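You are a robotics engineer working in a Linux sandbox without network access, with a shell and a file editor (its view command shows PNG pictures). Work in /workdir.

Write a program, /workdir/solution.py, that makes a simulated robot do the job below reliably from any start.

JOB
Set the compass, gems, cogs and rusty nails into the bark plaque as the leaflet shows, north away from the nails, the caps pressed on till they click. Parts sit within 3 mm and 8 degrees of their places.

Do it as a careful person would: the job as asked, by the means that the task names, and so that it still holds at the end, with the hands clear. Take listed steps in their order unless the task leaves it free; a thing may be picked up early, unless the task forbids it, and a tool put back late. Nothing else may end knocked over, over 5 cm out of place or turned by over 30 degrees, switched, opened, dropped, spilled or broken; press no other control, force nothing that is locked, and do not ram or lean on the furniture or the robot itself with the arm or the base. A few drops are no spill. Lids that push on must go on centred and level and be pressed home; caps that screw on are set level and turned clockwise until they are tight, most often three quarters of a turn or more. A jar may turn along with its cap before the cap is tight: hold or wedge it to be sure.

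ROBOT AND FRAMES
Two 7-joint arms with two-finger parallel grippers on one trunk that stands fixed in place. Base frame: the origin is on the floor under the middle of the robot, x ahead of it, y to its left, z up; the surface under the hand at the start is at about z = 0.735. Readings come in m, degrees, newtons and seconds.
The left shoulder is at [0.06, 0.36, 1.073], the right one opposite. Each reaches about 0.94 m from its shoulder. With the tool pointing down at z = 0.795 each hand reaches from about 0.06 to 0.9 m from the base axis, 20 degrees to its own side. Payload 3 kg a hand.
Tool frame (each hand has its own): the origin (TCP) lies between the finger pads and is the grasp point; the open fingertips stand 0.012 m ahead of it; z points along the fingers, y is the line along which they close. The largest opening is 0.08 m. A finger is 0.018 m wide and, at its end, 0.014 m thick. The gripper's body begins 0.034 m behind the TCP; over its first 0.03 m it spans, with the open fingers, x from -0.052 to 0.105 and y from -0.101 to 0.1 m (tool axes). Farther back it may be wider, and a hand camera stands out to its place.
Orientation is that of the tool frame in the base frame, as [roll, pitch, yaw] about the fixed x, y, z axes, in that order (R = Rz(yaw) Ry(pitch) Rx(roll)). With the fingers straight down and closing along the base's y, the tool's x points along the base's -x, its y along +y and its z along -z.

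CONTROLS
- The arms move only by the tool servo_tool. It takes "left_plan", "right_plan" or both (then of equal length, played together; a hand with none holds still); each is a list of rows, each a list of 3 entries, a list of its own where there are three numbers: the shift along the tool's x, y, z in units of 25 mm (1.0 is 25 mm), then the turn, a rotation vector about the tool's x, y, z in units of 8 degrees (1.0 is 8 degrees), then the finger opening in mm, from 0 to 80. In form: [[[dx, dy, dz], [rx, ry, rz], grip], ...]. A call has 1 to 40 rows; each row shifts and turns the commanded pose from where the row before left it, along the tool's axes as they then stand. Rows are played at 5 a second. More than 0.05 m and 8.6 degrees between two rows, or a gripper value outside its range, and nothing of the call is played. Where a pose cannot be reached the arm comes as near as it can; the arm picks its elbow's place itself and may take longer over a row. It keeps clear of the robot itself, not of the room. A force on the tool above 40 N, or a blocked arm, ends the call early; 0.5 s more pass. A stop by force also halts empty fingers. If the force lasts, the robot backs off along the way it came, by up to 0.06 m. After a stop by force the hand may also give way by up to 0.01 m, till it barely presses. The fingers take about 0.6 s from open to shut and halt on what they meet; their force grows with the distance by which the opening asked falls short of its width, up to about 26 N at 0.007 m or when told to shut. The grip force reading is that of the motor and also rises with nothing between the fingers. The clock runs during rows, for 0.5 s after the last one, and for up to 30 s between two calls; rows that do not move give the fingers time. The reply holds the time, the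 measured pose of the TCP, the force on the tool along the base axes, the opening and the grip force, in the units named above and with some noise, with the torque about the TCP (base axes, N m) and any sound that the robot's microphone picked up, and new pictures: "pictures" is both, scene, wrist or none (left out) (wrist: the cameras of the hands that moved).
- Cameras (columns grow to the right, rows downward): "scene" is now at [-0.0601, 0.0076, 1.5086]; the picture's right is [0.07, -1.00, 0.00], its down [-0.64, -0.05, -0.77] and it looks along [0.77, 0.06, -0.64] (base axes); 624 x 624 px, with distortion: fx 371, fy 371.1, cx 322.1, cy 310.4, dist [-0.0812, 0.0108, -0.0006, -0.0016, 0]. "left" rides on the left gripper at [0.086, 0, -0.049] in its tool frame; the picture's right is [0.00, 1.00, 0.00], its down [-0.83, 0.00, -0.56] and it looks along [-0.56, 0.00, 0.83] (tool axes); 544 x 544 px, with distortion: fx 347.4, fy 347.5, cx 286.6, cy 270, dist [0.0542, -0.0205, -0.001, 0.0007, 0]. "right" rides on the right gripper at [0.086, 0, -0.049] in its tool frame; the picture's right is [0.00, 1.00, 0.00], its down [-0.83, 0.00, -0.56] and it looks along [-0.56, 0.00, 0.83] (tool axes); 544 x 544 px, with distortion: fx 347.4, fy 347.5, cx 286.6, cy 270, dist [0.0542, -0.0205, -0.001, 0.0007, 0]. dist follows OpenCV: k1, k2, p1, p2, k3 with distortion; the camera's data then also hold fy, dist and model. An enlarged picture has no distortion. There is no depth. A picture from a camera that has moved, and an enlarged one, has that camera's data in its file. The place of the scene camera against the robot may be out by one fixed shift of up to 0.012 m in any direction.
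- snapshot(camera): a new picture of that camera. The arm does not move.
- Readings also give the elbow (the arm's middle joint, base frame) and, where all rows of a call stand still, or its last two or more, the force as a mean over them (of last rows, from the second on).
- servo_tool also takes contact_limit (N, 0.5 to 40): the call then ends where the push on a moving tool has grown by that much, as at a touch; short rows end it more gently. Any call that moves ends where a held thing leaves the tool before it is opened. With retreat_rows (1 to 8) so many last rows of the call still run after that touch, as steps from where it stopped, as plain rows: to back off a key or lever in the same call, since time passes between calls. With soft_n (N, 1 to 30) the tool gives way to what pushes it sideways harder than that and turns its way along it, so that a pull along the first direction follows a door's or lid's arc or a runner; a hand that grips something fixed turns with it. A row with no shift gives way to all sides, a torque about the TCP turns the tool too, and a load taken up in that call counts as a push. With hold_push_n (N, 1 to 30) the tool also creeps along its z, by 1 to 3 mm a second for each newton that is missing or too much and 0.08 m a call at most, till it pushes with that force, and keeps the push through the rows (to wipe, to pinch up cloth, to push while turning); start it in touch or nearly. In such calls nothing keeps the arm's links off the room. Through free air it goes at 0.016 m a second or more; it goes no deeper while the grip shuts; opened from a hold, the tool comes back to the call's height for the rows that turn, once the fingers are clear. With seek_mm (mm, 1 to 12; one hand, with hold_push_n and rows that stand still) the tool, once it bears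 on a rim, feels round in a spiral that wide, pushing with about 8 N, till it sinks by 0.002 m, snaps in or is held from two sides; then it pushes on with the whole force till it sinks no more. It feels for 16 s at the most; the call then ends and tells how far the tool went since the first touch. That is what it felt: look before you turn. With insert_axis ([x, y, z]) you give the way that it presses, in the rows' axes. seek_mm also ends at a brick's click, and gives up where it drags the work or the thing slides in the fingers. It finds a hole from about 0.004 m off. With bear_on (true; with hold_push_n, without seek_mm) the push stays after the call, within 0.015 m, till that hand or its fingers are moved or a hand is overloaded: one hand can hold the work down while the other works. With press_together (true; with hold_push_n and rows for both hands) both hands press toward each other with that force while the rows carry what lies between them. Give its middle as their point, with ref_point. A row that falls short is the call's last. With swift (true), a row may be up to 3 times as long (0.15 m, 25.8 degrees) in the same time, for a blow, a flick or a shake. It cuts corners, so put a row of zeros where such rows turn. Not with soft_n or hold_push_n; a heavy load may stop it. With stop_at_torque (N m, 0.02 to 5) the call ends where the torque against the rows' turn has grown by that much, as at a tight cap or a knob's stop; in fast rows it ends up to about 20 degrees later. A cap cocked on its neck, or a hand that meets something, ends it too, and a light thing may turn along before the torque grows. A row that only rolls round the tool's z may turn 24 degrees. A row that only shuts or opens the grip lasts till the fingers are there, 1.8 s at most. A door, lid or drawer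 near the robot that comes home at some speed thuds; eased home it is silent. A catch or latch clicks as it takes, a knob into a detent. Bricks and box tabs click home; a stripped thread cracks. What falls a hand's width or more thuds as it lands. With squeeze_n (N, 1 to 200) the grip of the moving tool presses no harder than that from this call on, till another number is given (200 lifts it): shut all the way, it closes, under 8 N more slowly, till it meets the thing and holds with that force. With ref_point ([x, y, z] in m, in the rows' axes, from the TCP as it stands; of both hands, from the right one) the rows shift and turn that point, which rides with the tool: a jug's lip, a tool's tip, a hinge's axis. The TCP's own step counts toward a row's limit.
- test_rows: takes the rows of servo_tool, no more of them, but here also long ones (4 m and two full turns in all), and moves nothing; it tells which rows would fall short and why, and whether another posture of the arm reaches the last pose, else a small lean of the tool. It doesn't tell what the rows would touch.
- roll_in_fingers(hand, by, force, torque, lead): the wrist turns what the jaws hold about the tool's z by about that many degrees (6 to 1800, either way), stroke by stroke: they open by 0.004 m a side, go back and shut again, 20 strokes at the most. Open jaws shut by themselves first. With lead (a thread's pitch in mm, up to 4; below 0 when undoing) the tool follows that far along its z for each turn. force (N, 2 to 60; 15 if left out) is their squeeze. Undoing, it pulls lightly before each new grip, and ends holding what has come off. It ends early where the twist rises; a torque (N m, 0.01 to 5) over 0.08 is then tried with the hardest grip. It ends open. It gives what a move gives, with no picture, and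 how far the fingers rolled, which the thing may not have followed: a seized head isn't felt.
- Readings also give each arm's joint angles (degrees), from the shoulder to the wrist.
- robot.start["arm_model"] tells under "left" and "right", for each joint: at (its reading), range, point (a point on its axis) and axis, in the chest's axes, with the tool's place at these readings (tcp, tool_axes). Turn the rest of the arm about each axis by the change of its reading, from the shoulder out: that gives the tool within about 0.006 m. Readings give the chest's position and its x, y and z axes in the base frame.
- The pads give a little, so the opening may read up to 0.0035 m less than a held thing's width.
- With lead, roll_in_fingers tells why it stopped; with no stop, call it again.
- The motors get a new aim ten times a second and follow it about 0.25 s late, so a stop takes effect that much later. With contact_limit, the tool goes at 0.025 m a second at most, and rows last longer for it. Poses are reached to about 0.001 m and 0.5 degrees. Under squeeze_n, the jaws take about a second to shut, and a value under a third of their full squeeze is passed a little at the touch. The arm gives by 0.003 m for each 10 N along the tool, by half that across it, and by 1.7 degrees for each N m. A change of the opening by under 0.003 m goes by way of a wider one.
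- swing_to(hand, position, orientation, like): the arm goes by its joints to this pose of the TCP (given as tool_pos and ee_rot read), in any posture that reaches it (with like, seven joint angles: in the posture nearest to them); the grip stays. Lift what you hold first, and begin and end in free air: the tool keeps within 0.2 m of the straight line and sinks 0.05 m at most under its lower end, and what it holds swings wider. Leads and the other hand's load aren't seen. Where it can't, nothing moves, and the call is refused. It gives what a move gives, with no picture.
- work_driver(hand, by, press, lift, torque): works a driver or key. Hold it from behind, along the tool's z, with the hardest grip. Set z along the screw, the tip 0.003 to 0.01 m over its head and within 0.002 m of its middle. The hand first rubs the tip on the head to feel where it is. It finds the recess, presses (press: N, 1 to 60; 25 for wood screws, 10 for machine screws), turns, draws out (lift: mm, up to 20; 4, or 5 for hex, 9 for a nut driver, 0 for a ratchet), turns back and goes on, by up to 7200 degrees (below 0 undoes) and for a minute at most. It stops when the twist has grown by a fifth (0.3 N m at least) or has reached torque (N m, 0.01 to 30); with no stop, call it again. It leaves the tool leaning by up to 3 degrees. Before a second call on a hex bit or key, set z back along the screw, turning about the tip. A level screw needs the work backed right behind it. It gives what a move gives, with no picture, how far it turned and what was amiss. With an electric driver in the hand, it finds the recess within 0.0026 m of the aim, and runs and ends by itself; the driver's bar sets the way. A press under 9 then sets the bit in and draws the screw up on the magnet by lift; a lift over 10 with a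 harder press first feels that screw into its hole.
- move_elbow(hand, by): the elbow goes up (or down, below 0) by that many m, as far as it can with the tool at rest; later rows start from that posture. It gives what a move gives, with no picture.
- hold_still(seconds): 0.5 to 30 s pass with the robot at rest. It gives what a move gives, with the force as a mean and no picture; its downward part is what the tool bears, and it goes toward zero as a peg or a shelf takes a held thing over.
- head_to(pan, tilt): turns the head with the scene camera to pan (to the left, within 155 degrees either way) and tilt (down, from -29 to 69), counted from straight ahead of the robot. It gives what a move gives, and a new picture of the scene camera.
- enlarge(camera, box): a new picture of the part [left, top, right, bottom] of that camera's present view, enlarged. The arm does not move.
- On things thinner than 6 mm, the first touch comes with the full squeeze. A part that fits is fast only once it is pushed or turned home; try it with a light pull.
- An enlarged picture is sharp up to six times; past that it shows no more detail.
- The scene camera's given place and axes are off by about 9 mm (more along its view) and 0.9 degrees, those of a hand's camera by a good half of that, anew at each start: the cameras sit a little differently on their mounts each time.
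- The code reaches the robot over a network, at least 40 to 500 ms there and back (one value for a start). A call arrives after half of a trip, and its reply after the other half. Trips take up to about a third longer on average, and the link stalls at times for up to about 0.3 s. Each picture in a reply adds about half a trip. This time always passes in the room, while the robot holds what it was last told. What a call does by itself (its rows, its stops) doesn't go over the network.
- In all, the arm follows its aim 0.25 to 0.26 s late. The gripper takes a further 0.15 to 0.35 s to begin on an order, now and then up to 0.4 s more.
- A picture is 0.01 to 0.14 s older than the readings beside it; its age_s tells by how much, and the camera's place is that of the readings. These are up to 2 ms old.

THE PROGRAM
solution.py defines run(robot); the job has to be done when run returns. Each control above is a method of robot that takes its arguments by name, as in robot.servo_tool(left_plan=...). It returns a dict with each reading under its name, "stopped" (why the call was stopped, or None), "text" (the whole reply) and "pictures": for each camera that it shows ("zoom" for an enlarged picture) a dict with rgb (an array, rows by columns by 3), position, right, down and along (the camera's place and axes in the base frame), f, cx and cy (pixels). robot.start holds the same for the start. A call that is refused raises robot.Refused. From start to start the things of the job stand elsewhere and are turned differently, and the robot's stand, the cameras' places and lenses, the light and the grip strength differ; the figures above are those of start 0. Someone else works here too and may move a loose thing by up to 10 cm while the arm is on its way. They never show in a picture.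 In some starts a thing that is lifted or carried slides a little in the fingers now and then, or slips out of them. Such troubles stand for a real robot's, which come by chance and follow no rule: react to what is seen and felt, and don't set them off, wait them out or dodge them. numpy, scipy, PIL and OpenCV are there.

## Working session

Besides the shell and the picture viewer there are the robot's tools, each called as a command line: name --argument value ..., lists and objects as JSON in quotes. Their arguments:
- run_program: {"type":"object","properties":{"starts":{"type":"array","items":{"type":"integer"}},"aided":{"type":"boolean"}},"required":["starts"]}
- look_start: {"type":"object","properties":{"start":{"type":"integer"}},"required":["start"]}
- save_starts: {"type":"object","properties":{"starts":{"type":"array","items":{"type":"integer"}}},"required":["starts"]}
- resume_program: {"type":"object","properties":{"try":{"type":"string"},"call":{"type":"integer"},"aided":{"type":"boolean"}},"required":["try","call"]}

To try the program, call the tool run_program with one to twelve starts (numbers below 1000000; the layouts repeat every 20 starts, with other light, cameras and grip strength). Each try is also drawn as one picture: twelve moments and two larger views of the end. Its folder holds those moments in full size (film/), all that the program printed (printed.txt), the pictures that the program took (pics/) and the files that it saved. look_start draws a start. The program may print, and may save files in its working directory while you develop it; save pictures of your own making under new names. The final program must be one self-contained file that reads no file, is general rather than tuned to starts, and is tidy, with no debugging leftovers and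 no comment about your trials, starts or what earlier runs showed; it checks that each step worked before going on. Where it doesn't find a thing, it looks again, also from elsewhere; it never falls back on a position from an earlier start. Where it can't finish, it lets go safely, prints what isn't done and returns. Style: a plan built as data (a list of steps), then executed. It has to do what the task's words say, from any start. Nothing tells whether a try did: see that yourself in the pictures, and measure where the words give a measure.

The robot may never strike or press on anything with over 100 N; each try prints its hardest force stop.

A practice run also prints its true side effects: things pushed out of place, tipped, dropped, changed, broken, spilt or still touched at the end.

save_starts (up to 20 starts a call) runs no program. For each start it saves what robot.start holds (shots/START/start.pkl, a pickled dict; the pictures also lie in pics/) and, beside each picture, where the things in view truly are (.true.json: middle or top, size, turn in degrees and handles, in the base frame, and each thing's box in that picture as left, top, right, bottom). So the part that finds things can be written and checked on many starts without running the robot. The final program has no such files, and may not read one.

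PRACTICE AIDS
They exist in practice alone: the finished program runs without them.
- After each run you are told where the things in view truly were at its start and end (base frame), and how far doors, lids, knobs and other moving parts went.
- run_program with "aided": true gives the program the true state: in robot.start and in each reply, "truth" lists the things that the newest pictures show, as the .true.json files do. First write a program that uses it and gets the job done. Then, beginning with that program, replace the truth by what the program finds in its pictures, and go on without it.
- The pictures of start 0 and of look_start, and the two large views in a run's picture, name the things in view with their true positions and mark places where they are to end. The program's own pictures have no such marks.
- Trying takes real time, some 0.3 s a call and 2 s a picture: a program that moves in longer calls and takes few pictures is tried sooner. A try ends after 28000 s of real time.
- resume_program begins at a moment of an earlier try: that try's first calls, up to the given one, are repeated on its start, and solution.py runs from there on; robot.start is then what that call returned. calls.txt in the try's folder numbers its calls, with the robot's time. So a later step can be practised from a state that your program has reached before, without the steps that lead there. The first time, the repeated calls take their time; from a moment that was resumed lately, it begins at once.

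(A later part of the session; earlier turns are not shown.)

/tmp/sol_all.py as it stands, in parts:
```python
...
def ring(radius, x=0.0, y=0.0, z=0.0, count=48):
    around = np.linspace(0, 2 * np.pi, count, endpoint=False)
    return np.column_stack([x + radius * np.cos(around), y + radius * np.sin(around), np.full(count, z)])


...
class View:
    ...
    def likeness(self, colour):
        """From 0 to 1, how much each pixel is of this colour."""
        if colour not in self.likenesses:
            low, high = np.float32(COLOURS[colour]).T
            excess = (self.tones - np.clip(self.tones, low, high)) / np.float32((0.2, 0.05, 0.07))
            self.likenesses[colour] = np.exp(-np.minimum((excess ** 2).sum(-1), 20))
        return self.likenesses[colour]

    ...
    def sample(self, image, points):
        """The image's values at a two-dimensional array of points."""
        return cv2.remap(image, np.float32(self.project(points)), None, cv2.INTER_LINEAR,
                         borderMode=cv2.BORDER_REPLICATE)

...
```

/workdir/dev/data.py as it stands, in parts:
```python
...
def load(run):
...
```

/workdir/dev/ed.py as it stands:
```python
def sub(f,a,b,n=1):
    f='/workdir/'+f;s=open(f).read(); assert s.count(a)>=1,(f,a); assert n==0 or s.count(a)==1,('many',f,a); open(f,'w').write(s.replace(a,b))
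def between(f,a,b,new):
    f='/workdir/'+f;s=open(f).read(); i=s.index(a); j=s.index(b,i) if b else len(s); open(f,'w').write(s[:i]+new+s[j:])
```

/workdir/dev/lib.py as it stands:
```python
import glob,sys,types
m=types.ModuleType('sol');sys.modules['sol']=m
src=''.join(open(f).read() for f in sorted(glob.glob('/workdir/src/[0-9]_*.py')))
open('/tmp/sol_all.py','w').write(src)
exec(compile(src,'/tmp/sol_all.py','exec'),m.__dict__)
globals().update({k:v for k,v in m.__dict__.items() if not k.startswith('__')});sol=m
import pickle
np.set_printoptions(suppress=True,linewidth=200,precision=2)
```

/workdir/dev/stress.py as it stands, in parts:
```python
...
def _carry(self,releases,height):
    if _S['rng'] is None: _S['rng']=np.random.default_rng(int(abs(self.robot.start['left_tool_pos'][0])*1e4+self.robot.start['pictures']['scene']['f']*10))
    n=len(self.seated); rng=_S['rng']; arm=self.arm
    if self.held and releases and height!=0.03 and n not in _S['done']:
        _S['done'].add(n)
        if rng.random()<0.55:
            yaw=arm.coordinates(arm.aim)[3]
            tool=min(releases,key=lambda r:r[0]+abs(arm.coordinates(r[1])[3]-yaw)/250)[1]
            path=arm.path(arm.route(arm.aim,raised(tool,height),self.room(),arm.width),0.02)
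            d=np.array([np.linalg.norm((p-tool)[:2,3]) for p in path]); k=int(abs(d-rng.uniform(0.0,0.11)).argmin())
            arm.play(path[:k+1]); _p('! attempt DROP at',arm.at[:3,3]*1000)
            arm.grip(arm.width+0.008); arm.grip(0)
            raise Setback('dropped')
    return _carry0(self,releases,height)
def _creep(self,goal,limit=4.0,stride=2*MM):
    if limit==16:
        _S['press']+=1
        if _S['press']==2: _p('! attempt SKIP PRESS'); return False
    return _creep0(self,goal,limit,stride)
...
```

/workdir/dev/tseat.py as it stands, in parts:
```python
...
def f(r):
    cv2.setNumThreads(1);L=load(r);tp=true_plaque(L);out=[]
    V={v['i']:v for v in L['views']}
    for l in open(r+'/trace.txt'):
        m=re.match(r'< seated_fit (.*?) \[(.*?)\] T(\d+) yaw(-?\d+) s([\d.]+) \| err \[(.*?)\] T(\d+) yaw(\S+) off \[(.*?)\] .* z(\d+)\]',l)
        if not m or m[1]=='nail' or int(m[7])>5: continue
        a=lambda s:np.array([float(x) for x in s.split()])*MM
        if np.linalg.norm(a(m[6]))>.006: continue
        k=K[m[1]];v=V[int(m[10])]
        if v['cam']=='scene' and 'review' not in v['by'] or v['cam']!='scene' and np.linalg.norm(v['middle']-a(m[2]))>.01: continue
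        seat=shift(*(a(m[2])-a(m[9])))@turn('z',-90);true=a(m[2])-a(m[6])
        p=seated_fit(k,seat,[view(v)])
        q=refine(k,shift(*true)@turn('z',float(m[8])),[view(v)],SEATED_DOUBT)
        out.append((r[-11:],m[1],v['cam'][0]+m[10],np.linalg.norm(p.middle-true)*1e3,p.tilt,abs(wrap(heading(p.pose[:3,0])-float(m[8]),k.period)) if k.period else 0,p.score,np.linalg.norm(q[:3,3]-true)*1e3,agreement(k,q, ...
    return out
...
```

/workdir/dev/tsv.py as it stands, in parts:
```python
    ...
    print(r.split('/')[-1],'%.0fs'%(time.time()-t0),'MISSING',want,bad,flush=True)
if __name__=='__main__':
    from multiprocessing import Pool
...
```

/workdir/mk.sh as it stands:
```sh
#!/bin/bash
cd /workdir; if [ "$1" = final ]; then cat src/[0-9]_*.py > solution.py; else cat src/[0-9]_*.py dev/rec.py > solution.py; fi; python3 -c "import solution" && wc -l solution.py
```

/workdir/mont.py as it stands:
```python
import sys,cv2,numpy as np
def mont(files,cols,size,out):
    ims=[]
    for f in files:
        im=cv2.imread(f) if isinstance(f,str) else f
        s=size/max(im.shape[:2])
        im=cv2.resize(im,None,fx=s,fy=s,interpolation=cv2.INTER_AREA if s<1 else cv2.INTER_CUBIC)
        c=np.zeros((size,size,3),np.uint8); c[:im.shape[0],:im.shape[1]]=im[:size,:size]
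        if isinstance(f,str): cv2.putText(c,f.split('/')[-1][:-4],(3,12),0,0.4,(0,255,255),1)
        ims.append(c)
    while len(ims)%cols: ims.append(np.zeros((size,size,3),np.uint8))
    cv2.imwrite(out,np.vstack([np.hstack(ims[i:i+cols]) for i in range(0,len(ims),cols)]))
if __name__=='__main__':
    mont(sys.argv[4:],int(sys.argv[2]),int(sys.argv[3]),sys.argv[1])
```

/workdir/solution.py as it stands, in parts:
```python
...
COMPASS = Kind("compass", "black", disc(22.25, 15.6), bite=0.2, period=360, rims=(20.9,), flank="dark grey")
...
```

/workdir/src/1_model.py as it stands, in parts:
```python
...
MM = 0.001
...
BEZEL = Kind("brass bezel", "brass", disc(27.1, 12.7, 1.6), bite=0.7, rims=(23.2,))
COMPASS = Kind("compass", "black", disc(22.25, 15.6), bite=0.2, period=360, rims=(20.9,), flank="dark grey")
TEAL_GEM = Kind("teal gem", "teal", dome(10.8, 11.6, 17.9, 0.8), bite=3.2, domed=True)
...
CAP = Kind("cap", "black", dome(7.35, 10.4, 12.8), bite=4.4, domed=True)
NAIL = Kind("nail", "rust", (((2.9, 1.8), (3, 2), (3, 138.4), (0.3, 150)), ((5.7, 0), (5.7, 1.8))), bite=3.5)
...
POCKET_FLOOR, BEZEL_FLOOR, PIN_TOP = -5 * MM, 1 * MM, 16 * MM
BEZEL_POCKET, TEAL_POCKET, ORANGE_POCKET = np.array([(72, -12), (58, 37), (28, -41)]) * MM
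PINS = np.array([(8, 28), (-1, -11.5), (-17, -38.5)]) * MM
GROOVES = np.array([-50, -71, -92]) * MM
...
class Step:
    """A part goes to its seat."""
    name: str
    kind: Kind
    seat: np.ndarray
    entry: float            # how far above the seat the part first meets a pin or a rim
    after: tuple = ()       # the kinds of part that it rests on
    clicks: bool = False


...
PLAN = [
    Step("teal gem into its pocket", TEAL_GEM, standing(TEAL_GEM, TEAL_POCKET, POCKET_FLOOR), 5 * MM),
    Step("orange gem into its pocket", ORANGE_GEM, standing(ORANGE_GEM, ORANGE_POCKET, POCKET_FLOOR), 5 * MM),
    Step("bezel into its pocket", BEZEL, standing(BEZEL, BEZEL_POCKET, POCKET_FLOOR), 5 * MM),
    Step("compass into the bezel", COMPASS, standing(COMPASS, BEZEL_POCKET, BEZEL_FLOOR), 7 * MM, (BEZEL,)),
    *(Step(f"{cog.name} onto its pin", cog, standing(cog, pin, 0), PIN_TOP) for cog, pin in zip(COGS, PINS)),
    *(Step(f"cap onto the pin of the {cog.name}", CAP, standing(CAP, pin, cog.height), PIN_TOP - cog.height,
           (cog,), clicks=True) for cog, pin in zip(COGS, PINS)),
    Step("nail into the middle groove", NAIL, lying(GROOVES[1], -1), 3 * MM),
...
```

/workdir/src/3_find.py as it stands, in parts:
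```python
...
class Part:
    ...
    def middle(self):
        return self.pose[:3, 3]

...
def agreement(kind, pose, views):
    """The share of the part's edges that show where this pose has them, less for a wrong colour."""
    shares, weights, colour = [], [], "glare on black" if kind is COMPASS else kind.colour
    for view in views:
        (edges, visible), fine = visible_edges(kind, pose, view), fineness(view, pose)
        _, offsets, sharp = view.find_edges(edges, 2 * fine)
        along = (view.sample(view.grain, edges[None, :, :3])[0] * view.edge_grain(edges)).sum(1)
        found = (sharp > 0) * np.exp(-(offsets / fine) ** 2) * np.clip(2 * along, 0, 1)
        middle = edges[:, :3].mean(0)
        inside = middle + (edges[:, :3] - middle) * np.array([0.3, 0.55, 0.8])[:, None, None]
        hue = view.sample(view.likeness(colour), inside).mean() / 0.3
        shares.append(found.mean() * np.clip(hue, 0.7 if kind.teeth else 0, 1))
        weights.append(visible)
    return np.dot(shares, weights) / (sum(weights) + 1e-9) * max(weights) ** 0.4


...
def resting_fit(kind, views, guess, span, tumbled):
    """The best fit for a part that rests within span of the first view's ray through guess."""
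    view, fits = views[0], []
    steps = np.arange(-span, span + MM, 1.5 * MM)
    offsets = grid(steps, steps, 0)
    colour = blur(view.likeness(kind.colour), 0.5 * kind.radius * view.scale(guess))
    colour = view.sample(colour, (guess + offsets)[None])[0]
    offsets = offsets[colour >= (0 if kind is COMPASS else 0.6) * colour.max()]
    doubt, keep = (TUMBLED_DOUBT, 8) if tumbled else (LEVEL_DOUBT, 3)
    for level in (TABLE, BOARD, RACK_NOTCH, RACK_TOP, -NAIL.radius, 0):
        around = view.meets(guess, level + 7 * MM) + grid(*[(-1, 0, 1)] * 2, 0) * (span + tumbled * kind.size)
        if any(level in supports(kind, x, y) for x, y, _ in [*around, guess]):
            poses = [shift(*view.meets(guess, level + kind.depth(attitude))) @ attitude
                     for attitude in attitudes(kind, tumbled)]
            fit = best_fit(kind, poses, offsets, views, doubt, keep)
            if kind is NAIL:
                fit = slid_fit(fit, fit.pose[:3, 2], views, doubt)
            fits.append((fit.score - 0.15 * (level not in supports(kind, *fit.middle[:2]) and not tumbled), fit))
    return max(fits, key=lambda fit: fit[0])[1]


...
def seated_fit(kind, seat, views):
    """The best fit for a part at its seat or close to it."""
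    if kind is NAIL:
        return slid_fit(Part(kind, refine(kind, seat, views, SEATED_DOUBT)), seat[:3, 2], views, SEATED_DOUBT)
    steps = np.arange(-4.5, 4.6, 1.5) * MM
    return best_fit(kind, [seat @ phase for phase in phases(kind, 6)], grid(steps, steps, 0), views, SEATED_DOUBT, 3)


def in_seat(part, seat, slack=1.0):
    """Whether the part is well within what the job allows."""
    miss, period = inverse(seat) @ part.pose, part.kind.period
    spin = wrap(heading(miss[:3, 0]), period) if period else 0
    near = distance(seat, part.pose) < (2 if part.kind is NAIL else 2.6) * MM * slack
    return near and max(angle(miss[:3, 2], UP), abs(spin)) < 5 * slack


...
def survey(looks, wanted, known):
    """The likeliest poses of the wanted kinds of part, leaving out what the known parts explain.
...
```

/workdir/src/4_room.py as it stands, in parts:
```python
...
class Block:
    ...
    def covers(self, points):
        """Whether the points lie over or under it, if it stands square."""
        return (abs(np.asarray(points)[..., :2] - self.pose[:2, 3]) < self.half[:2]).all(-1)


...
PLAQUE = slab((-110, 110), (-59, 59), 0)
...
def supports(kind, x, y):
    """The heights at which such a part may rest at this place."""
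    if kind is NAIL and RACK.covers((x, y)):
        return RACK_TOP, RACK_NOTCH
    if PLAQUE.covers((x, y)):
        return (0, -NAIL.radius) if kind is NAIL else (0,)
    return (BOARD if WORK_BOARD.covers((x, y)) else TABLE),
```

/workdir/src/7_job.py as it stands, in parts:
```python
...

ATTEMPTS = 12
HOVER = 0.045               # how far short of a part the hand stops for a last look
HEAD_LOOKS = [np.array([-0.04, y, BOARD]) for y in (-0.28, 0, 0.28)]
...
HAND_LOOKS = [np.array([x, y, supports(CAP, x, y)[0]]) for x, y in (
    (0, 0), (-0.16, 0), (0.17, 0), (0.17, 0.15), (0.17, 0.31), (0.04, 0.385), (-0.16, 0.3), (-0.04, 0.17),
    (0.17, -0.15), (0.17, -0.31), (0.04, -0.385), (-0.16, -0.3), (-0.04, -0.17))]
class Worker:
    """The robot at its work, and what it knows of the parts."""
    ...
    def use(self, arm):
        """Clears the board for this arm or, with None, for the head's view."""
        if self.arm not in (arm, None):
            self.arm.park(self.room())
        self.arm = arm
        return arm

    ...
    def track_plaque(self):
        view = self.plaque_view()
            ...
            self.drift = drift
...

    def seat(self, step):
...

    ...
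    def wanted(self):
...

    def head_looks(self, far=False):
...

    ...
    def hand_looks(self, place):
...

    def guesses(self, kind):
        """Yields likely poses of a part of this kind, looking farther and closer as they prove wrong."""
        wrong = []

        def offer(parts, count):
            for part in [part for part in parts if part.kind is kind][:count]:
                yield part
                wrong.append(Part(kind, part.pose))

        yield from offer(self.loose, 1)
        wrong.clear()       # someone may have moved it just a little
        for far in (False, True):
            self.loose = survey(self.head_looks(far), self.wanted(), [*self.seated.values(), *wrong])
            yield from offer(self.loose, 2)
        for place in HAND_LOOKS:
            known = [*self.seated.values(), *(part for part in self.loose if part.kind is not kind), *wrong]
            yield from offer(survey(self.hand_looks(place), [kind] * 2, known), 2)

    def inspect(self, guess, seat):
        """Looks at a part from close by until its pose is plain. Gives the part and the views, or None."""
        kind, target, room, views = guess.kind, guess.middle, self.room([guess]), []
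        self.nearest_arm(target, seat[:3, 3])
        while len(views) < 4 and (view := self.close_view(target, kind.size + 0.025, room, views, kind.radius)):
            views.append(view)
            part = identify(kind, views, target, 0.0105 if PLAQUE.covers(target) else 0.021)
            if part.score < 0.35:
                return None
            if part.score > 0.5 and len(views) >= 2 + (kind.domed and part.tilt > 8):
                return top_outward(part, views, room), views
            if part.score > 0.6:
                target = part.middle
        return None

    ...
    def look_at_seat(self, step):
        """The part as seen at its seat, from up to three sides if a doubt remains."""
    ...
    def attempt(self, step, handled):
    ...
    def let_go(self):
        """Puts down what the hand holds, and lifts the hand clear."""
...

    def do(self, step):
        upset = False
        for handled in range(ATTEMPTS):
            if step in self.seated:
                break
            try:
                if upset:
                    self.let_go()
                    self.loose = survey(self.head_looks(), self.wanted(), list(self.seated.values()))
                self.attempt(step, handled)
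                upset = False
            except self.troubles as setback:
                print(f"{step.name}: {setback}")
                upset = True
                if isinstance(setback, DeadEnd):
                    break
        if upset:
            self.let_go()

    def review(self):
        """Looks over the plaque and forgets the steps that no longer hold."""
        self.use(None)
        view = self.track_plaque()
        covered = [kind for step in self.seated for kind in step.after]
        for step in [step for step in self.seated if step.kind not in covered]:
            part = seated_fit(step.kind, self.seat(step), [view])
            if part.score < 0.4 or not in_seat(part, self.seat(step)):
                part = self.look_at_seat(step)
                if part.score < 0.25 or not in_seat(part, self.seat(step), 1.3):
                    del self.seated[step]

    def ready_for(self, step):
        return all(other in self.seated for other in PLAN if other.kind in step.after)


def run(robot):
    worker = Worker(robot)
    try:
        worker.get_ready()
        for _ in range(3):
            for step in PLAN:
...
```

```bash
cd /workdir/dev; python3 - <<'E'
from ed import *
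sub('src/4_room.py','''        return (0, -NAIL.radius) if kind is NAIL else (0,)
''','''        return (0, -NAIL.radius) if kind is NAIL else (0, *INLAY_TOPS) if x > GROOVES[0] else (0,)
''')
sub('src/1_model.py','''BEZEL_POCKET, TEAL''','''INLAY_TOPS = 8 * MM, 16.5 * MM          # of the cogs and the bezel, and of the pins and the compass
BEZEL_POCKET, TEAL''')
sub('src/3_find.py','RACK_TOP, -NAIL.radius, 0):','RACK_TOP, -NAIL.radius, 0, *INLAY_TOPS):')
sub('src/3_find.py','''            fits.append((fit.score - 0.15 * (level not in supports(kind, *fit.middle[:2]) and not tumbled), fit))
''','''            afloat = not tumbled and level not in supports(kind, *fit.middle[:2])
            fits.append((fit.score - 0.15 * afloat - 0.04 * (level in INLAY_TOPS), fit))
''')
between('src/7_job.py','        for far in (False, True):','    def inspect(','''        twins = [part for part in self.seated.values() if part.kind is kind]
        for far, seated in ((False, self.seated.values()), (True, self.seated.values()), (False, twins)):
            self.loose = survey(self.head_looks(far), self.wanted(), [*seated, *wrong])
            yield from offer(self.loose, 2)
        for place in HAND_LOOKS:
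            known = [*twins, *(part for part in self.loose if part.kind is not kind), *wrong]
            yield from offer(survey(self.hand_looks(place), [kind] * 2, known), 2)

''')
between('src/7_job.py','        twins = [part','    def inspect(','''        for far in (False, True):
            looks = self.head_looks(far)
            self.loose = survey(looks, self.wanted(), [*self.seated.values(), *wrong])
            yield from offer(self.loose, 2)
        twins = [part for part in self.seated.values() if part.kind is kind]    # it may lie on any other part
        for looks in itertools.chain([looks], map(self.hand_looks, HAND_LOOKS)):
            yield from offer(survey(looks, [kind] * 2, twins + wrong), 2)

''')
sub('src/7_job.py','0.0105 if PLAQUE.covers(target) else 0.021','0.0105 if kind is CAP and PLAQUE.covers(target) else 0.021')
between('src/7_job.py','    def do(self, step):',None,'''    def do(self, step):
        """Tries the step until it holds, looking round anew after each setback."""
        upset = False
        for handled in range(ATTEMPTS):
            if step in self.seated:
                break
            try:
                if upset:
                    self.let_go()
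                    self.loose = survey(self.head_looks(), self.wanted(), list(self.seated.values()))
                self.attempt(step, handled)
                upset = False
            except self.troubles as setback:
                print(f"{step.name}: {setback}")
                upset = True
                if isinstance(setback, DeadEnd):
                    break
        if upset:
            self.let_go()

    def execute(self, step):
        """Does the step once the part beneath it is seated, which a cap would lock in as it is."""
        beneath = next((other for other in PLAN if other.kind is step.rests_on), None)
        if step.clicks and step not in self.seated and beneath in self.seated:
            self.recheck(beneath)
            self.do(beneath)
        if beneath is None or beneath in self.seated:
            self.do(step)

    def recheck(self, step):
        """Looks closely at a seated part, and forgets its step if that no longer holds."""
        part = self.look_at_seat(step)
        if part.score < 0.25 or not in_seat(part, self.seat(step), 1.3):
            del self.seated[step]

    def review(self):
        """Looks over all the parts that lie open on the plaque."""
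        self.use(None)
        view, covered = self.track_plaque(), [step.rests_on for step in PLAN]
        for step in [step for step in self.seated if step.kind not in covered]:
            part = seated_fit(step.kind, self.seat(step), [view])
            if part.score < 0.4 or not in_seat(part, self.seat(step)):
                self.recheck(step)

    def manages(self, action, *arguments):
        """Runs the action and tells whether it got through."""
        try:
            action(*arguments)
        except self.troubles as setback:
            print(f"Setback: {setback}")
            return False
        return True


def run(robot):
    worker = Worker(robot)
    if worker.manages(worker.get_ready):
        for _ in range(ROUNDS):
            for step in PLAN:
                worker.manages(worker.execute, step)
            worker.manages(worker.review)
            if not worker.wanted():
                break
    worker.manages(worker.let_go)
    worker.manages(worker.use, None)
    undone = [step.name for step in PLAN if step not in worker.seated]
    print("Not done: " + "; ".join(undone) if undone else "The plaque is complete.")
''')
sub('src/7_job.py','ATTEMPTS = 12\n','ROUNDS, ATTEMPTS = 3, 12    # passes through the plan, and tries at a step in each\n')
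sub('src/1_model.py','''    after: tuple = ()       # the kinds of part that it rests on
''','''    rests_on: Kind = None
''')
sub('src/1_model.py','7 * MM, (BEZEL,))','7 * MM, BEZEL)')
sub('src/1_model.py','(cog,), clicks=True)','rests_on=cog, clicks=True)')
E
grep -n '\.after' ../src/*; grep -v '^   \.' ../runs/029_start51/trace.txt | awk '/compass into the bezel #0/{f=1} /large cog onto its pin #0/{f=0} f' | grep -E 'attempt|compass|choose|z[0-9]+\]' | sed -E 's/ +/ /g' | cut -c1-130 | sed -n 6,24p;  grep -v '^   \.' ../runs/029_start28/trace.txt | grep 'attempt ==.*compass'
```

```text
< choose left [ 3.5 -220. -2.6 -87.4 0. 0. ] style (0.0, 0.0, 0.0) open 53 direct=True [0.2s z52]
< held_fit compass [ 3.4 -220.4 31.8] T0 yaw-159 s0.66 | err [ 0.4 -0.4 -0.2] T0 yaw-159.0 moved [ 0. 0.2 -0.3] 1.9deg [0.3s z54]
< plaque_drift [ 0.2 -0.4] 0.00 [0.0s z55]
! attempt DROP at [ 66.2 -29.6 50.7]
! attempt dropped
 compass [ 179.6 -162.2 -18.5] T41 yaw-173 s0.55 | err [ 113.6 -135.2 -34.5] T0 yaw-98.0
 cap [114.6 268.6 -15.7] T0 yaw0 s0.75 | err [ 0.6 1.6 -0.7] T0 yaw74.0 [16.4s z58]
> attempt ======== compass into the bezel #1 t=391.2 call=214
 id compass [ 180.7 -173.1 -0.2] T48 yaw-173 s0.54 | err [ 114.7 -146.1 -16.2] T0 yaw-98.0 [1.6s z59]
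 id compass [ 180.7 -173.1 -0.2] T48 yaw-173 s0.54 | err [ 114.7 -146.1 -16.2] T0 yaw-98.0 [1.6s z60]
 id compass [ 172.9 -133.8 -2.7] T49 yaw-173 s0.66 | err [ 106.9 -106.8 -18.7] T0 yaw-98.0 [1.6s z60]
 id compass [ 178.9 -153.8 -0.2] T46 yaw-173 s0.46 | err [ 112.9 -126.8 -16.2] T0 yaw-98.0 [6.5s z60]
 id compass [ 172.9 -133.8 -2.7] T49 yaw-173 s0.66 | err [ 106.9 -106.8 -18.7] T0 yaw-98.0 [1.4s z61]
 id compass [ 185.5 -141.5 2.2] T65 yaw2 s0.54 | err [ 119.5 -114.5 -13.8] T0 yaw-98.0 [1.4s z61]
 id compass [ 180.8 -152.9 -2.2] T48 yaw91 s0.32 | err [ 114.8 -125.9 -18.2] T0 yaw-98.0 [7.3s z61]
 compass [ 179.4 -161.2 -18.4] T41 yaw-173 s0.56 | err [ 113.4 -134.2 -34.4] T0 yaw-98.0
 cap [114.6 268.5 -15.7] T0 yaw-0 s0.75 | err [ 0.6 1.5 -0.7] T0 yaw74.0 [13.9s z64]
 id compass [ 180.7 -173.3 -0.3] T48 yaw-173 s0.52 | err [ 114.7 -146.3 -16.3] T0 yaw-98.0 [1.6s z65]
 id compass [ 180.7 -173.3 -0.3] T48 yaw-173 s0.52 | err [ 114.7 -146.3 -16.3] T0 yaw-98.0 [1.4s z66]
> attempt ======== compass into the bezel #0 t=326.7 call=205
> attempt ======== compass into the bezel #1 t=366.5 call=234
```

```bash
cd /workdir/dev; python3 - <<'E'
import glob,re,numpy as np,collections
S=collections.defaultdict(list);F=[]
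for r in sorted(glob.glob('/workdir/runs/02[1-9]_*')):
    L=[l for l in open(r+'/trace.txt') if not l.startswith('   .')]
    for a,b in zip(L,L[1:]):
        if a.startswith('  id') and b.startswith('< choose'):
            s=float(re.search(r' s(-?\d\.\d\d)',a)[1]);e=re.search(r'err \[([^]]*)\]',a);k=a[5:a.index('[')]
            if e and np.linalg.norm(np.array(e[1].split(),float))<6: S[k].append(s)
            else: F.append((r[-11:],re.sub(' +',' ',a)[:130].strip()))
for k,v in S.items(): print(k,len(v),sorted(v)[:5],np.median(v))
print(*F,sep='\n')
E
```

```text
Traceback (most recent call last):
  File "<stdin>", line 4, in <module>
FileNotFoundError: [Errno 2] No such file or directory: '/workdir/runs/022_start30/trace.txt'
```

```bash
cd /workdir/dev; cat > tscore.py <<'E'
import glob,re,numpy as np,collections,sys
S=collections.defaultdict(list);F=[]
for r in sorted(glob.glob(f'/workdir/runs/{sys.argv[1]}/trace.txt')):
    L=[l for l in open(r) if not l.startswith('   .')]
    for a,b in zip(L,L[1:]):
        if a.startswith('  id') and b.startswith('< choose'):
            s=float(re.search(r' s(-?\d\.\d\d)',a)[1]);e=re.search(r'err \[([^]]*)\]',a);k=a[5:a.index('[')]
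            if e and np.linalg.norm(np.array(e[1].split(),float))<6: S[k].append(s)
            else: F.append((r[-21:-10],re.sub(' +',' ',a)[:130].strip()))
for k,v in S.items(): print(k,len(v),sorted(v)[:5],np.median(v))
print(*F,sep='\n')
E
python3 tscore.py '02[1-9]_*'
```

```text
teal gem  45 [0.68, 0.69, 0.69, 0.73, 0.75] 0.83
orange gem  39 [0.77, 0.78, 0.78, 0.78, 0.79] 0.85
brass bezel  44 [0.58, 0.62, 0.68, 0.73, 0.73] 0.8
compass  43 [0.65, 0.66, 0.66, 0.69, 0.69] 0.75
large cog  40 [0.54, 0.67, 0.68, 0.74, 0.76] 0.9
medium cog  42 [0.75, 0.76, 0.76, 0.76, 0.77] 0.89
small cog  44 [0.67, 0.68, 0.7, 0.7, 0.7] 0.78
cap  138 [0.53, 0.63, 0.63, 0.65, 0.66] 0.79
nail  118 [0.65, 0.68, 0.68, 0.69, 0.73] 0.83
('029_start34', 'id compass [ 190.9 -186.7 -18.9] T58 yaw179 s0.56 | err [ 117.9 -155.7 -34.9] T0 yaw-89.0 [6.6s z83]')
('029_start45', 'id nail [-31.9 81.8 -8.8] T10 yaw-20 s0.71 | err [-5.9 1.8 -1.8] T10 yaw160.0 [15.4s z158]')
('029_start51', 'id compass [ 174.7 -170.8 0.6] T53 yaw179 s0.53 | err [ 108.7 -143.8 -15.4] T0 yaw-98.0 [6.7s z75]')
```

```bash
cd /workdir/dev; cat > tdark.py <<'E'
from data import *
import re
def one(r):
    L=[l for l in open(r) if not l.startswith('   .')];LL=None;o=[]
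    for a,b in zip(L,L[1:]):
        if a.startswith('  id compass') and b.startswith('< choose'):
            LL=LL or {v['i']:v for v in load(r[:-10])['views']}
            z=int(re.search(r' z(\d+)\]',a)[1]);c=np.array(a[a.index('[')+1:a.index(']')].split(),float)/1000
            ok=np.linalg.norm(np.array(re.search(r'err \[([^]]*)\]',a)[1].split(),float))<6
            d=[]
            for i in (z-1,z):
                v=view(LL[i]);pts=np.array([c+ring(k*MM) for k in (6,12,17)]);d.append([round(float(v.sample(v.likeness(col),pts).mean()),2) for col in('black','dark grey')])
            o.append((ok,d))
    return o
if __name__=='__main__':
    from multiprocessing import Pool
    R=sum(Pool(2).map(one,sorted(glob.glob('/workdir/runs/02[1-9]_*/trace.txt'))),[])
    T=np.array([d for ok,d in R if ok]);print('single',np.sort(T.min(1),0)[:6].T,'best',np.sort(T.max(1),0)[:6].T,[d for ok,d in R if not ok])
E
python3 tdark.py
```

```text
single [[0.   0.   0.   0.   0.   0.  ]
 [0.15 0.21 0.25 0.27 0.29 0.3 ]] best [[0.65 0.66 0.66 0.66 0.67 0.67]
 [0.79 0.8  0.82 0.82 0.83 0.83]] [[[0.05, 0.25], [0.04, 0.28]], [[0.04, 0.5], [0.07, 0.37]]]
```

```bash
cd /workdir/dev; python3 - <<'E'
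from ed import *
sub('src/3_find.py','''    shares, weights, colour = [], [], "glare on black" if kind is COMPASS else kind.colour
''','''    shares, hues, weights = [], [], []
    colour = "glare on black" if kind is COMPASS and len(views) == 1 else kind.colour
''')
sub('src/3_find.py','''        hue = view.sample(view.likeness(colour), inside).mean() / 0.3
        shares.append(found.mean() * np.clip(hue, 0.7 if kind.teeth else 0, 1))
        weights.append(visible)
    return np.dot(shares, weights) /''','''        hues.append(view.sample(view.likeness(colour), inside).mean() / 0.3)
        shares.append(found.mean())
        weights.append(visible)
    if kind is COMPASS:     # its glass may glare in all views but one
        hues = [max(hues)]
    return np.dot(shares * np.clip(hues, 0.7 if kind.teeth else 0, 1), weights) /''')
sub('dev/stress.py','if rng.random()<0.55:','if rng.random()<(0.9 if n==3 else 0.55):')
sub('dev/stress.py',"if _S['press']==2:","if _S['press']==0:")
E
cd ..; ./mk.sh; cat dev/stress.py >> solution.py
```

```text
1934 solution.py
```

run_program --starts '[51,28,48,53,54,61]' --aided true

```text
start 51: the program ran to its end; ended at 2168 s after 1040 calls; force stops 0; side effects: none; picture: runs/030_start51/film.png
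truly, at the start (base frame, m): brass bezel middle [0.676, -0.195, 0.759], turned -22.0 degrees; large compass middle [0.625, -0.095, 0.761], turned -159.0 degrees; teal resin gem middle [0.692, -0.009, 0.762], turned -145.0 degrees; orange resin gem middle [0.448, 0.196, 0.744], turned 65.0 degrees; large brass cog middle [0.444, -0.092, 0.739], turned -4.0 degrees; medium copper cog middle [0.759, -0.024, 0.757], turned -174.0 degrees; small steel cog middle [0.58, -0.225, 0.757], turned 93.0 degrees; long rusty nail middle [0.602, 0.325, 0.768], turned -90.0 degrees; long rusty nail middle [0.65, 0.325, 0.768], turned -90.0 degrees; long rusty nail middle [0.698, 0.325, 0.768], turned -90.0 degrees; black dome cap middle [0.736, 0.392, 0.76], turned 74.0 degrees; black dome cap middle [0.743, 0.275, 0.76], turned 167.0 degrees; black dome cap middle [0.432, 0.344, 0.742], turned -61.0 degrees; bark plaque middle [0.622, 0.125, 0.772], turned -90.0 degrees; plaque work board middle [0.627, 0.125, 0.751], turned -90.0 degrees; blue work t-shirt middle [0.629, 0.651, 0.785], its own corners (two of the hem, then the upper outer ends) [[0.586, 0.553, 0.741], [0.605, 0.585, 0.74], [0.669, 0.555, 0.769], [0.654, 0.555, 0.743]], the middle of its top edge [0.651, 0.71, 0.818], 12% lying open
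truly, at the end (base frame, m): brass bezel middle [0.693, 0.113, 0.776], turned -22.0 degrees; large compass middle [0.693, 0.113, 0.784], turned -91.0 degrees; teal resin gem middle [0.679, 0.162, 0.779], turned -15.0 degrees; orange resin gem middle [0.65, 0.083, 0.779], turned 63.0 degrees; large brass cog middle [0.629, 0.152, 0.779], turned -90.0 degrees; medium copper cog middle [0.62, 0.113, 0.779], turned -90.0 degrees; small steel cog middle [0.604, 0.086, 0.779], turned 30.0 degrees; long rusty nail middle [0.571, 0.127, 0.775], turned 90.0 degrees; long rusty nail middle [0.529, 0.125, 0.775], turned 90.0 degrees; long rusty nail middle [0.55, 0.12, 0.775], turned -90.0 degrees; black dome cap middle [0.62, 0.113, 0.79], turned 75.0 degrees; black dome cap middle [0.629, 0.152, 0.79], turned 45.0 degrees; black dome cap middle [0.604, 0.086, 0.79], turned -80.0 degrees; blue work t-shirt middle [0.629, 0.651, 0.785], its own corners (two of the hem, then the upper outer ends) [[0.586, 0.553, 0.741], [0.605, 0.585, 0.74], [0.669, 0.555, 0.769], [0.654, 0.555, 0.743]], the middle of its top edge [0.651, 0.71, 0.818], 12% lying open; folded blue t-shirt middle [0.664, -0.424, 0.764], turned -89.0 degrees; washing basket middle [0.635, 0.655, 0.777], turned 180.0 degrees
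teal gem into its pocket: dropped
teal gem into its pocket: the teal gem does not go in
bezel into its pocket: dropped
compass into the bezel: dropped
large cog onto its pin: dropped
medium cog onto its pin: dropped
small cog onto its pin: dropped
cap onto the pin of the large cog: dropped
cap onto the pin of the large cog: the fingers met something on the way to the cap
cap onto the pin of the large cog: the fingers met something on the way to the cap
cap onto the pin of the large cog: the fingers met something on the way to the cap
cap onto the pin of the large cog: the fingers met something on the way to the cap
cap onto the pin of the medium cog: the cap slipped out of the fingers
nail into the middle groove: dropped
nail into the north groove: dropped
nail into the north groove: the fingers met something on the way to the nail
nail into the north groove: the fingers met something on the way to the nail
nail into the south groove: dropped
The plaque is complete.

start 28: the program ran to its end; ended at 2571 s after 957 calls; force stops 0; side effects: none; picture: runs/030_start28/film.png
truly, at the start (base frame, m): brass bezel middle [0.542, -0.275, 0.759], turned 38.0 degrees; large compass middle [0.722, -0.238, 0.761], turned -158.0 degrees; teal resin gem middle [0.759, 0.018, 0.762], turned 13.0 degrees; orange resin gem middle [0.433, 0.092, 0.744], turned 129.0 degrees; large brass cog middle [0.684, -0.083, 0.757], turned -136.0 degrees; medium copper cog middle [0.443, -0.019, 0.739], turned 51.0 degrees; small steel cog middle [0.479, -0.18, 0.757], turned 49.0 degrees; long rusty nail middle [0.602, 0.225, 0.768], turned -90.0 degrees; long rusty nail middle [0.65, 0.225, 0.768], turned -90.0 degrees; long rusty nail middle [0.698, 0.225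, 0.768], turned -90.0 degrees; black dome cap middle [0.526, 0.124, 0.76], turned 14.0 degrees; black dome cap middle [0.558, -0.068, 0.76], turned 69.0 degrees; black dome cap middle [0.672, 0.123, 0.76], turned 143.0 degrees; blue work t-shirt middle [0.629, 0.552, 0.785], its own corners (two of the hem, then the upper outer ends) [[0.586, 0.453, 0.741], [0.604, 0.485, 0.74], [0.669, 0.455, 0.769], [0.654, 0.455, 0.743]], the middle of its top edge [0.65, 0.61, 0.818], 12% lying open; bark plaque middle [0.622, 0.025, 0.772], turned -90.0 degrees; washing basket middle [0.635, 0.555, 0.777], turned -180.0 degrees
truly, at the end (base frame, m): brass bezel middle [0.694, 0.013, 0.776], turned 36.0 degrees; large compass middle [0.695, 0.014, 0.784], turned -91.0 degrees; teal resin gem middle [0.68, 0.062, 0.779], turned 12.0 degrees; orange resin gem middle [0.65, -0.016, 0.779], turned 126.0 degrees; large brass cog middle [0.631, 0.054, 0.779], turned -91.0 degrees; medium copper cog middle [0.621, 0.015, 0.779], turned -91.0 degrees; small steel cog middle [0.605, -0.012, 0.779], turned 30.0 degrees; long rusty nail middle [0.551, 0.024, 0.775], turned -91.0 degrees; long rusty nail middle [0.572, 0.028, 0.775], turned 90.0 degrees; long rusty nail middle [0.53, 0.028, 0.775], turned 90.0 degrees; black dome cap middle [0.631, 0.054, 0.79], turned 14.0 degrees; black dome cap middle [0.621, 0.014, 0.79], turned 68.0 degrees; black dome cap middle [0.605, -0.013, 0.79], turned 142.0 degrees; blue work t-shirt middle [0.629, 0.552, 0.785], its own corners (two of the hem, then the upper outer ends) [[0.586, 0.453, 0.741], [0.604, 0.485, 0.74], [0.669, 0.455, 0.769], [0.654, 0.455, 0.743]], the middle of its top edge [0.65, 0.61, 0.818], 12% lying open; washing basket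 middle [0.635, 0.555, 0.777], turned -180.0 degrees; folded blue t-shirt middle [0.664, -0.524, 0.764], turned -89.0 degrees
teal gem into its pocket: dropped
orange gem into its pocket: dropped
bezel into its pocket: dropped
compass into the bezel: dropped
medium cog onto its pin: dropped
nail into the middle groove: dropped
nail into the north groove: dropped
nail into the south groove: dropped
nail into the south groove: the nail cannot be found
nail into the south groove: the nail cannot be found
The plaque is complete.

start 48: the program ran to its end; ended at 3408 s after 1703 calls; force stops 0; side effects: none; picture: runs/030_start48/film.png
truly, at the start (base frame, m): brass bezel middle [0.542, -0.275, 0.759], turned 38.0 degrees; large compass middle [0.722, -0.238, 0.761], turned -158.0 degrees; teal resin gem middle [0.759, 0.018, 0.762], turned 13.0 degrees; orange resin gem middle [0.433, 0.092, 0.744], turned 129.0 degrees; large brass cog middle [0.684, -0.083, 0.757], turned -136.0 degrees; medium copper cog middle [0.443, -0.019, 0.739], turned 51.0 degrees; small steel cog middle [0.479, -0.18, 0.757], turned 49.0 degrees; long rusty nail middle [0.602, 0.225, 0.768], turned -90.0 degrees; long rusty nail middle [0.65, 0.225, 0.768], turned -90.0 degrees; long rusty nail middle [0.698, 0.225, 0.768], turned -90.0 degrees; black dome cap middle [0.526, 0.124, 0.76], turned 14.0 degrees; black dome cap middle [0.558, -0.068, 0.76], turned 69.0 degrees; black dome cap middle [0.672, 0.123, 0.76], turned 143.0 degrees; bark plaque middle [0.622, 0.025, 0.772], turned -90.0 degrees; plaque work board middle [0.627, 0.025, 0.751], turned -90.0 degrees; folded blue t-shirt middle [0.664, -0.524, 0.764], turned -89.0 degrees
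truly, at the end (base frame, m): brass bezel middle [0.693, 0.012, 0.776], turned 18.0 degrees; large compass middle [0.694, 0.012, 0.784], turned -90.0 degrees; teal resin gem middle [0.68, 0.062, 0.779], turned 11.0 degrees; orange resin gem middle [0.65, -0.016, 0.779], turned 128.0 degrees; large brass cog middle [0.63, 0.052, 0.779], turned -90.0 degrees; medium copper cog middle [0.62, 0.013, 0.779], turned -90.0 degrees; small steel cog middle [0.604, -0.014, 0.779], turned -10.0 degrees; long rusty nail middle [0.55, 0.021, 0.775], turned -90.0 degrees; long rusty nail middle [0.53, 0.027, 0.775], turned 90.0 degrees; long rusty nail middle [0.572, 0.025, 0.775], turned 90.0 degrees; black dome cap middle [0.605, -0.014, 0.79], turned -31.0 degrees; black dome cap middle [0.621, 0.013, 0.79], turned 77.0 degrees; black dome cap middle [0.629, 0.052, 0.79], turned 140.0 degrees; blue work t-shirt middle [0.629, 0.552, 0.785], its own corners (two of the hem, then the upper outer ends) [[0.586, 0.453, 0.741], [0.604, 0.485, 0.74], [0.669, 0.455, 0.769], [0.654, 0.455, 0.743]], the middle of its top edge [0.65, 0.61, 0.818], 12% lying open; washing basket middle [0.635, 0.555, 0.777], turned -180.0 degrees; folded blue t-shirt middle [0.664, -0.524, 0.764], turned -89.0 degrees
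teal gem into its pocket: dropped
bezel into its pocket: the brass bezel slipped out of the fingers
bezel into its pocket: dropped
compass into the bezel: dropped
medium cog onto its pin: dropped
small cog onto its pin: dropped
cap onto the pin of the medium cog: dropped
cap onto the pin of the medium cog: the cap does not go in
cap onto the pin of the medium cog: the cap does not go in
cap onto the pin of the medium cog: the cap does not go in
cap onto the pin of the medium cog: the cap does not go in
cap onto the pin of the medium cog: the cap does not go in
cap onto the pin of the medium cog: the cap does not go in
cap onto the pin of the medium cog: the cap does not go in
cap onto the pin of the medium cog: the cap does not go in
cap onto the pin of the medium cog: the cap does not go in
cap onto the pin of the medium cog: the cap does not go in
cap onto the pin of the medium cog: the cap does not go in
nail into the middle groove: dropped
nail into the north groove: dropped
nail into the south groove: the left arm stopped in row 1 (left hand): the held thing left the tool; the commanded pose is now the measured one
cap onto the pin of the medium cog: dropped
The plaque is complete.

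start 53: the program ran to its end; ended at 933 s after 606 calls; force stops 0; side effects: none; picture: runs/030_start53/film.png
truly, at the start (base frame, m): brass bezel middle [0.624, -0.062, 0.759], turned 16.0 degrees; large compass middle [0.664, -0.212, 0.761], turned 157.0 degrees; teal resin gem middle [0.488, -0.162, 0.762], turned -117.0 degrees; orange resin gem middle [0.766, 0.007, 0.762], turned -172.0 degrees; large brass cog middle [0.626, 0.177, 0.757], turned -105.0 degrees; medium copper cog middle [0.509, -0.219, 0.757], turned 6.0 degrees; small steel cog middle [0.725, -0.043, 0.757], turned 15.0 degrees; long rusty nail middle [0.602, 0.275, 0.768], turned -90.0 degrees; long rusty nail middle [0.65, 0.275, 0.768], turned -90.0 degrees; long rusty nail middle [0.698, 0.275, 0.768], turned -90.0 degrees; black dome cap middle [0.74, 0.353, 0.76], turned 121.0 degrees; black dome cap middle [0.767, 0.134, 0.76], turned 43.0 degrees; black dome cap middle [0.763, 0.228, 0.76], turned -105.0 degrees; bark plaque middle [0.622, 0.075, 0.772], turned -90.0 degrees; plaque work board middle [0.627, 0.075, 0.751], turned -90.0 degrees; blue work t-shirt middle [0.629, 0.602, 0.785], its own corners (two of the hem, then the upper outer ends) [[0.586, 0.503, 0.741], [0.604, 0.535, 0.74], [0.669, 0.505, 0.769], [0.654, 0.505, 0.743]], the middle of its top edge [0.65, 0.66, 0.818], 12% lying open
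truly, at the end (base frame, m): brass bezel middle [0.695, 0.064, 0.776], turned 16.0 degrees; large compass middle [0.695, 0.064, 0.784], turned -89.0 degrees; teal resin gem middle [0.681, 0.113, 0.779], turned -121.0 degrees; orange resin gem middle [0.651, 0.035, 0.779], turned -172.0 degrees; large brass cog middle [0.631, 0.104, 0.779], turned -90.0 degrees; medium copper cog middle [0.622, 0.064, 0.779], turned -90.0 degrees; small steel cog middle [0.606, 0.038, 0.779], turned 30.0 degrees; long rusty nail middle [0.53, 0.077, 0.775], turned 90.0 degrees; long rusty nail middle [0.552, 0.073, 0.775], turned -90.0 degrees; long rusty nail middle [0.573, 0.079, 0.775], turned 90.0 degrees; black dome cap middle [0.631, 0.104, 0.79], turned 120.0 degrees; black dome cap middle [0.606, 0.037, 0.79], turned 7.0 degrees; black dome cap middle [0.622, 0.064, 0.79], turned -51.0 degrees; blue work t-shirt middle [0.629, 0.602, 0.785], its own corners (two of the hem, then the upper outer ends) [[0.586, 0.503, 0.741], [0.604, 0.535, 0.74], [0.669, 0.505, 0.769], [0.654, 0.505, 0.743]], the middle of its top edge [0.65, 0.66, 0.818], 12% lying open; folded blue t-shirt middle [0.664, -0.474, 0.764], turned -89.0 degrees; washing basket middle [0.635, 0.605, 0.777], turned -180.0 degrees
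teal gem into its pocket: dropped
compass into the bezel: dropped
large cog onto its pin: dropped
medium cog onto its pin: dropped
nail into the middle groove: dropped
nail into the north groove: dropped
The plaque is complete.

start 54: the program ran to its end; ended at 1396 s after 750 calls; force stops 0; side effects: none; picture: runs/030_start54/film.png
truly, at the start (base frame, m): brass bezel middle [0.744, -0.07, 0.759], turned 136.0 degrees; large compass middle [0.657, -0.268, 0.761], turned -88.0 degrees; teal resin gem middle [0.605, -0.289, 0.762], turned 3.0 degrees; orange resin gem middle [0.622, -0.069, 0.762], turned -13.0 degrees; large brass cog middle [0.499, 0.254, 0.757], turned -1.0 degrees; medium copper cog middle [0.518, -0.184, 0.757], turned -45.0 degrees; small steel cog middle [0.667, -0.218, 0.757], turned 17.0 degrees; long rusty nail middle [0.602, 0.275, 0.768], turned -90.0 degrees; long rusty nail middle [0.65, 0.275, 0.768], turned -90.0 degrees; long rusty nail middle [0.698, 0.275, 0.768], turned -90.0 degrees; black dome cap middle [0.729, 0.322, 0.76], turned -77.0 degrees; black dome cap middle [0.458, 0.327, 0.742], turned -56.0 degrees; black dome cap middle [0.759, 0.093, 0.76], turned -93.0 degrees; bark plaque middle [0.622, 0.075, 0.772], turned -90.0 degrees; plaque work board middle [0.627, 0.075, 0.751], turned -90.0 degrees
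truly, at the end (base frame, m): brass bezel middle [0.693, 0.063, 0.776], turned 106.0 degrees; large compass middle [0.693, 0.063, 0.784], turned -88.0 degrees; teal resin gem middle [0.678, 0.111, 0.779], turned 5.0 degrees; orange resin gem middle [0.649, 0.033, 0.779], turned -10.0 degrees; large brass cog middle [0.629, 0.102, 0.779], turned -90.0 degrees; medium copper cog middle [0.62, 0.062, 0.779], turned -90.0 degrees; small steel cog middle [0.604, 0.036, 0.779], turned -10.0 degrees; long rusty nail middle [0.55, 0.071, 0.775], turned -89.0 degrees; long rusty nail middle [0.529, 0.076, 0.775], turned 91.0 degrees; long rusty nail middle [0.571, 0.076, 0.775], turned 91.0 degrees; black dome cap middle [0.604, 0.036, 0.79], turned -149.0 degrees; black dome cap middle [0.628, 0.102, 0.79], turned -56.0 degrees; black dome cap middle [0.62, 0.063, 0.79], turned -92.0 degrees; blue work t-shirt middle [0.629, 0.601, 0.785], its own corners (two of the hem, then the upper outer ends) [[0.586, 0.503, 0.741], [0.605, 0.535, 0.74], [0.669, 0.505, 0.769], [0.654, 0.505, 0.743]], the middle of its top edge [0.651, 0.66, 0.818], 12% lying open; folded blue t-shirt middle [0.664, -0.474, 0.764], turned -89.0 degrees; washing basket middle [0.635, 0.605, 0.777], turned 180.0 degrees
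teal gem into its pocket: dropped
orange gem into its pocket: dropped
bezel into its pocket: dropped
compass into the bezel: dropped
large cog onto its pin: dropped
medium cog onto its pin: dropped
small cog onto its pin: dropped
cap onto the pin of the medium cog: dropped
The plaque is complete.

start 61: the program ran to its end; ended at 1532 s after 886 calls; force stops 0; side effects: none; picture: runs/030_start61/film.png
truly, at the start (base frame, m): brass bezel middle [0.437, -0.079, 0.741], turned -25.0 degrees; large compass middle [0.693, -0.256, 0.761], turned 175.0 degrees; teal resin gem middle [0.657, -0.012, 0.762], turned -99.0 degrees; orange resin gem middle [0.768, -0.196, 0.762], turned -103.0 degrees; large brass cog middle [0.713, 0.254, 0.757], turned -82.0 degrees; medium copper cog middle [0.446, -0.15, 0.739], turned 160.0 degrees; small steel cog middle [0.622, -0.287, 0.757], turned 66.0 degrees; long rusty nail middle [0.602, 0.275, 0.768], turned -90.0 degrees; long rusty nail middle [0.65, 0.275, 0.768], turned -90.0 degrees; long rusty nail middle [0.698, 0.275, 0.768], turned -90.0 degrees; black dome cap middle [0.488, 0.071, 0.76], turned -167.0 degrees; black dome cap middle [0.486, 0.301, 0.76], turned -30.0 degrees; black dome cap middle [0.554, 0.199, 0.76], turned 55.0 degrees; bark plaque middle [0.622, 0.075, 0.772], turned -90.0 degrees; plaque work board middle [0.627, 0.075, 0.751], turned -90.0 degrees; folded blue t-shirt middle [0.664, -0.474, 0.764], turned -89.0 degrees
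truly, at the end (base frame, m): brass bezel middle [0.694, 0.065, 0.776], turned -74.0 degrees; large compass middle [0.693, 0.066, 0.784], turned -90.0 degrees; teal resin gem middle [0.679, 0.114, 0.779], turned -97.0 degrees; orange resin gem middle [0.651, 0.035, 0.779], turned -101.0 degrees; large brass cog middle [0.63, 0.103, 0.779], turned -90.0 degrees; medium copper cog middle [0.622, 0.065, 0.779], turned -89.0 degrees; small steel cog middle [0.605, 0.037, 0.779], turned 71.0 degrees; long rusty nail middle [0.551, 0.072, 0.775], turned -89.0 degrees; long rusty nail middle [0.53, 0.077, 0.775], turned 91.0 degrees; long rusty nail middle [0.572, 0.078, 0.775], turned 91.0 degrees; black dome cap middle [0.63, 0.104, 0.79], turned 121.0 degrees; black dome cap middle [0.621, 0.064, 0.79], turned -84.0 degrees; black dome cap middle [0.606, 0.037, 0.79], turned -17.0 degrees; blue work t-shirt middle [0.629, 0.602, 0.785], its own corners (two of the hem, then the upper outer ends) [[0.586, 0.503, 0.741], [0.604, 0.535, 0.74], [0.669, 0.505, 0.769], [0.654, 0.505, 0.743]], the middle of its top edge [0.65, 0.66, 0.818], 12% lying open; folded blue t-shirt middle [0.664, -0.474, 0.764], turned -89.0 degrees; washing basket middle [0.635, 0.605, 0.777], turned -180.0 degrees
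teal gem into its pocket: dropped
compass into the bezel: dropped
large cog onto its pin: dropped
medium cog onto its pin: dropped
small cog onto its pin: dropped
cap onto the pin of the medium cog: dropped
cap onto the pin of the small cog: dropped
nail into the middle groove: dropped
nail into the south groove: the left arm stopped in row 16 (left hand): the held thing left the tool; the commanded pose is now the measured one
The plaque is complete.
```

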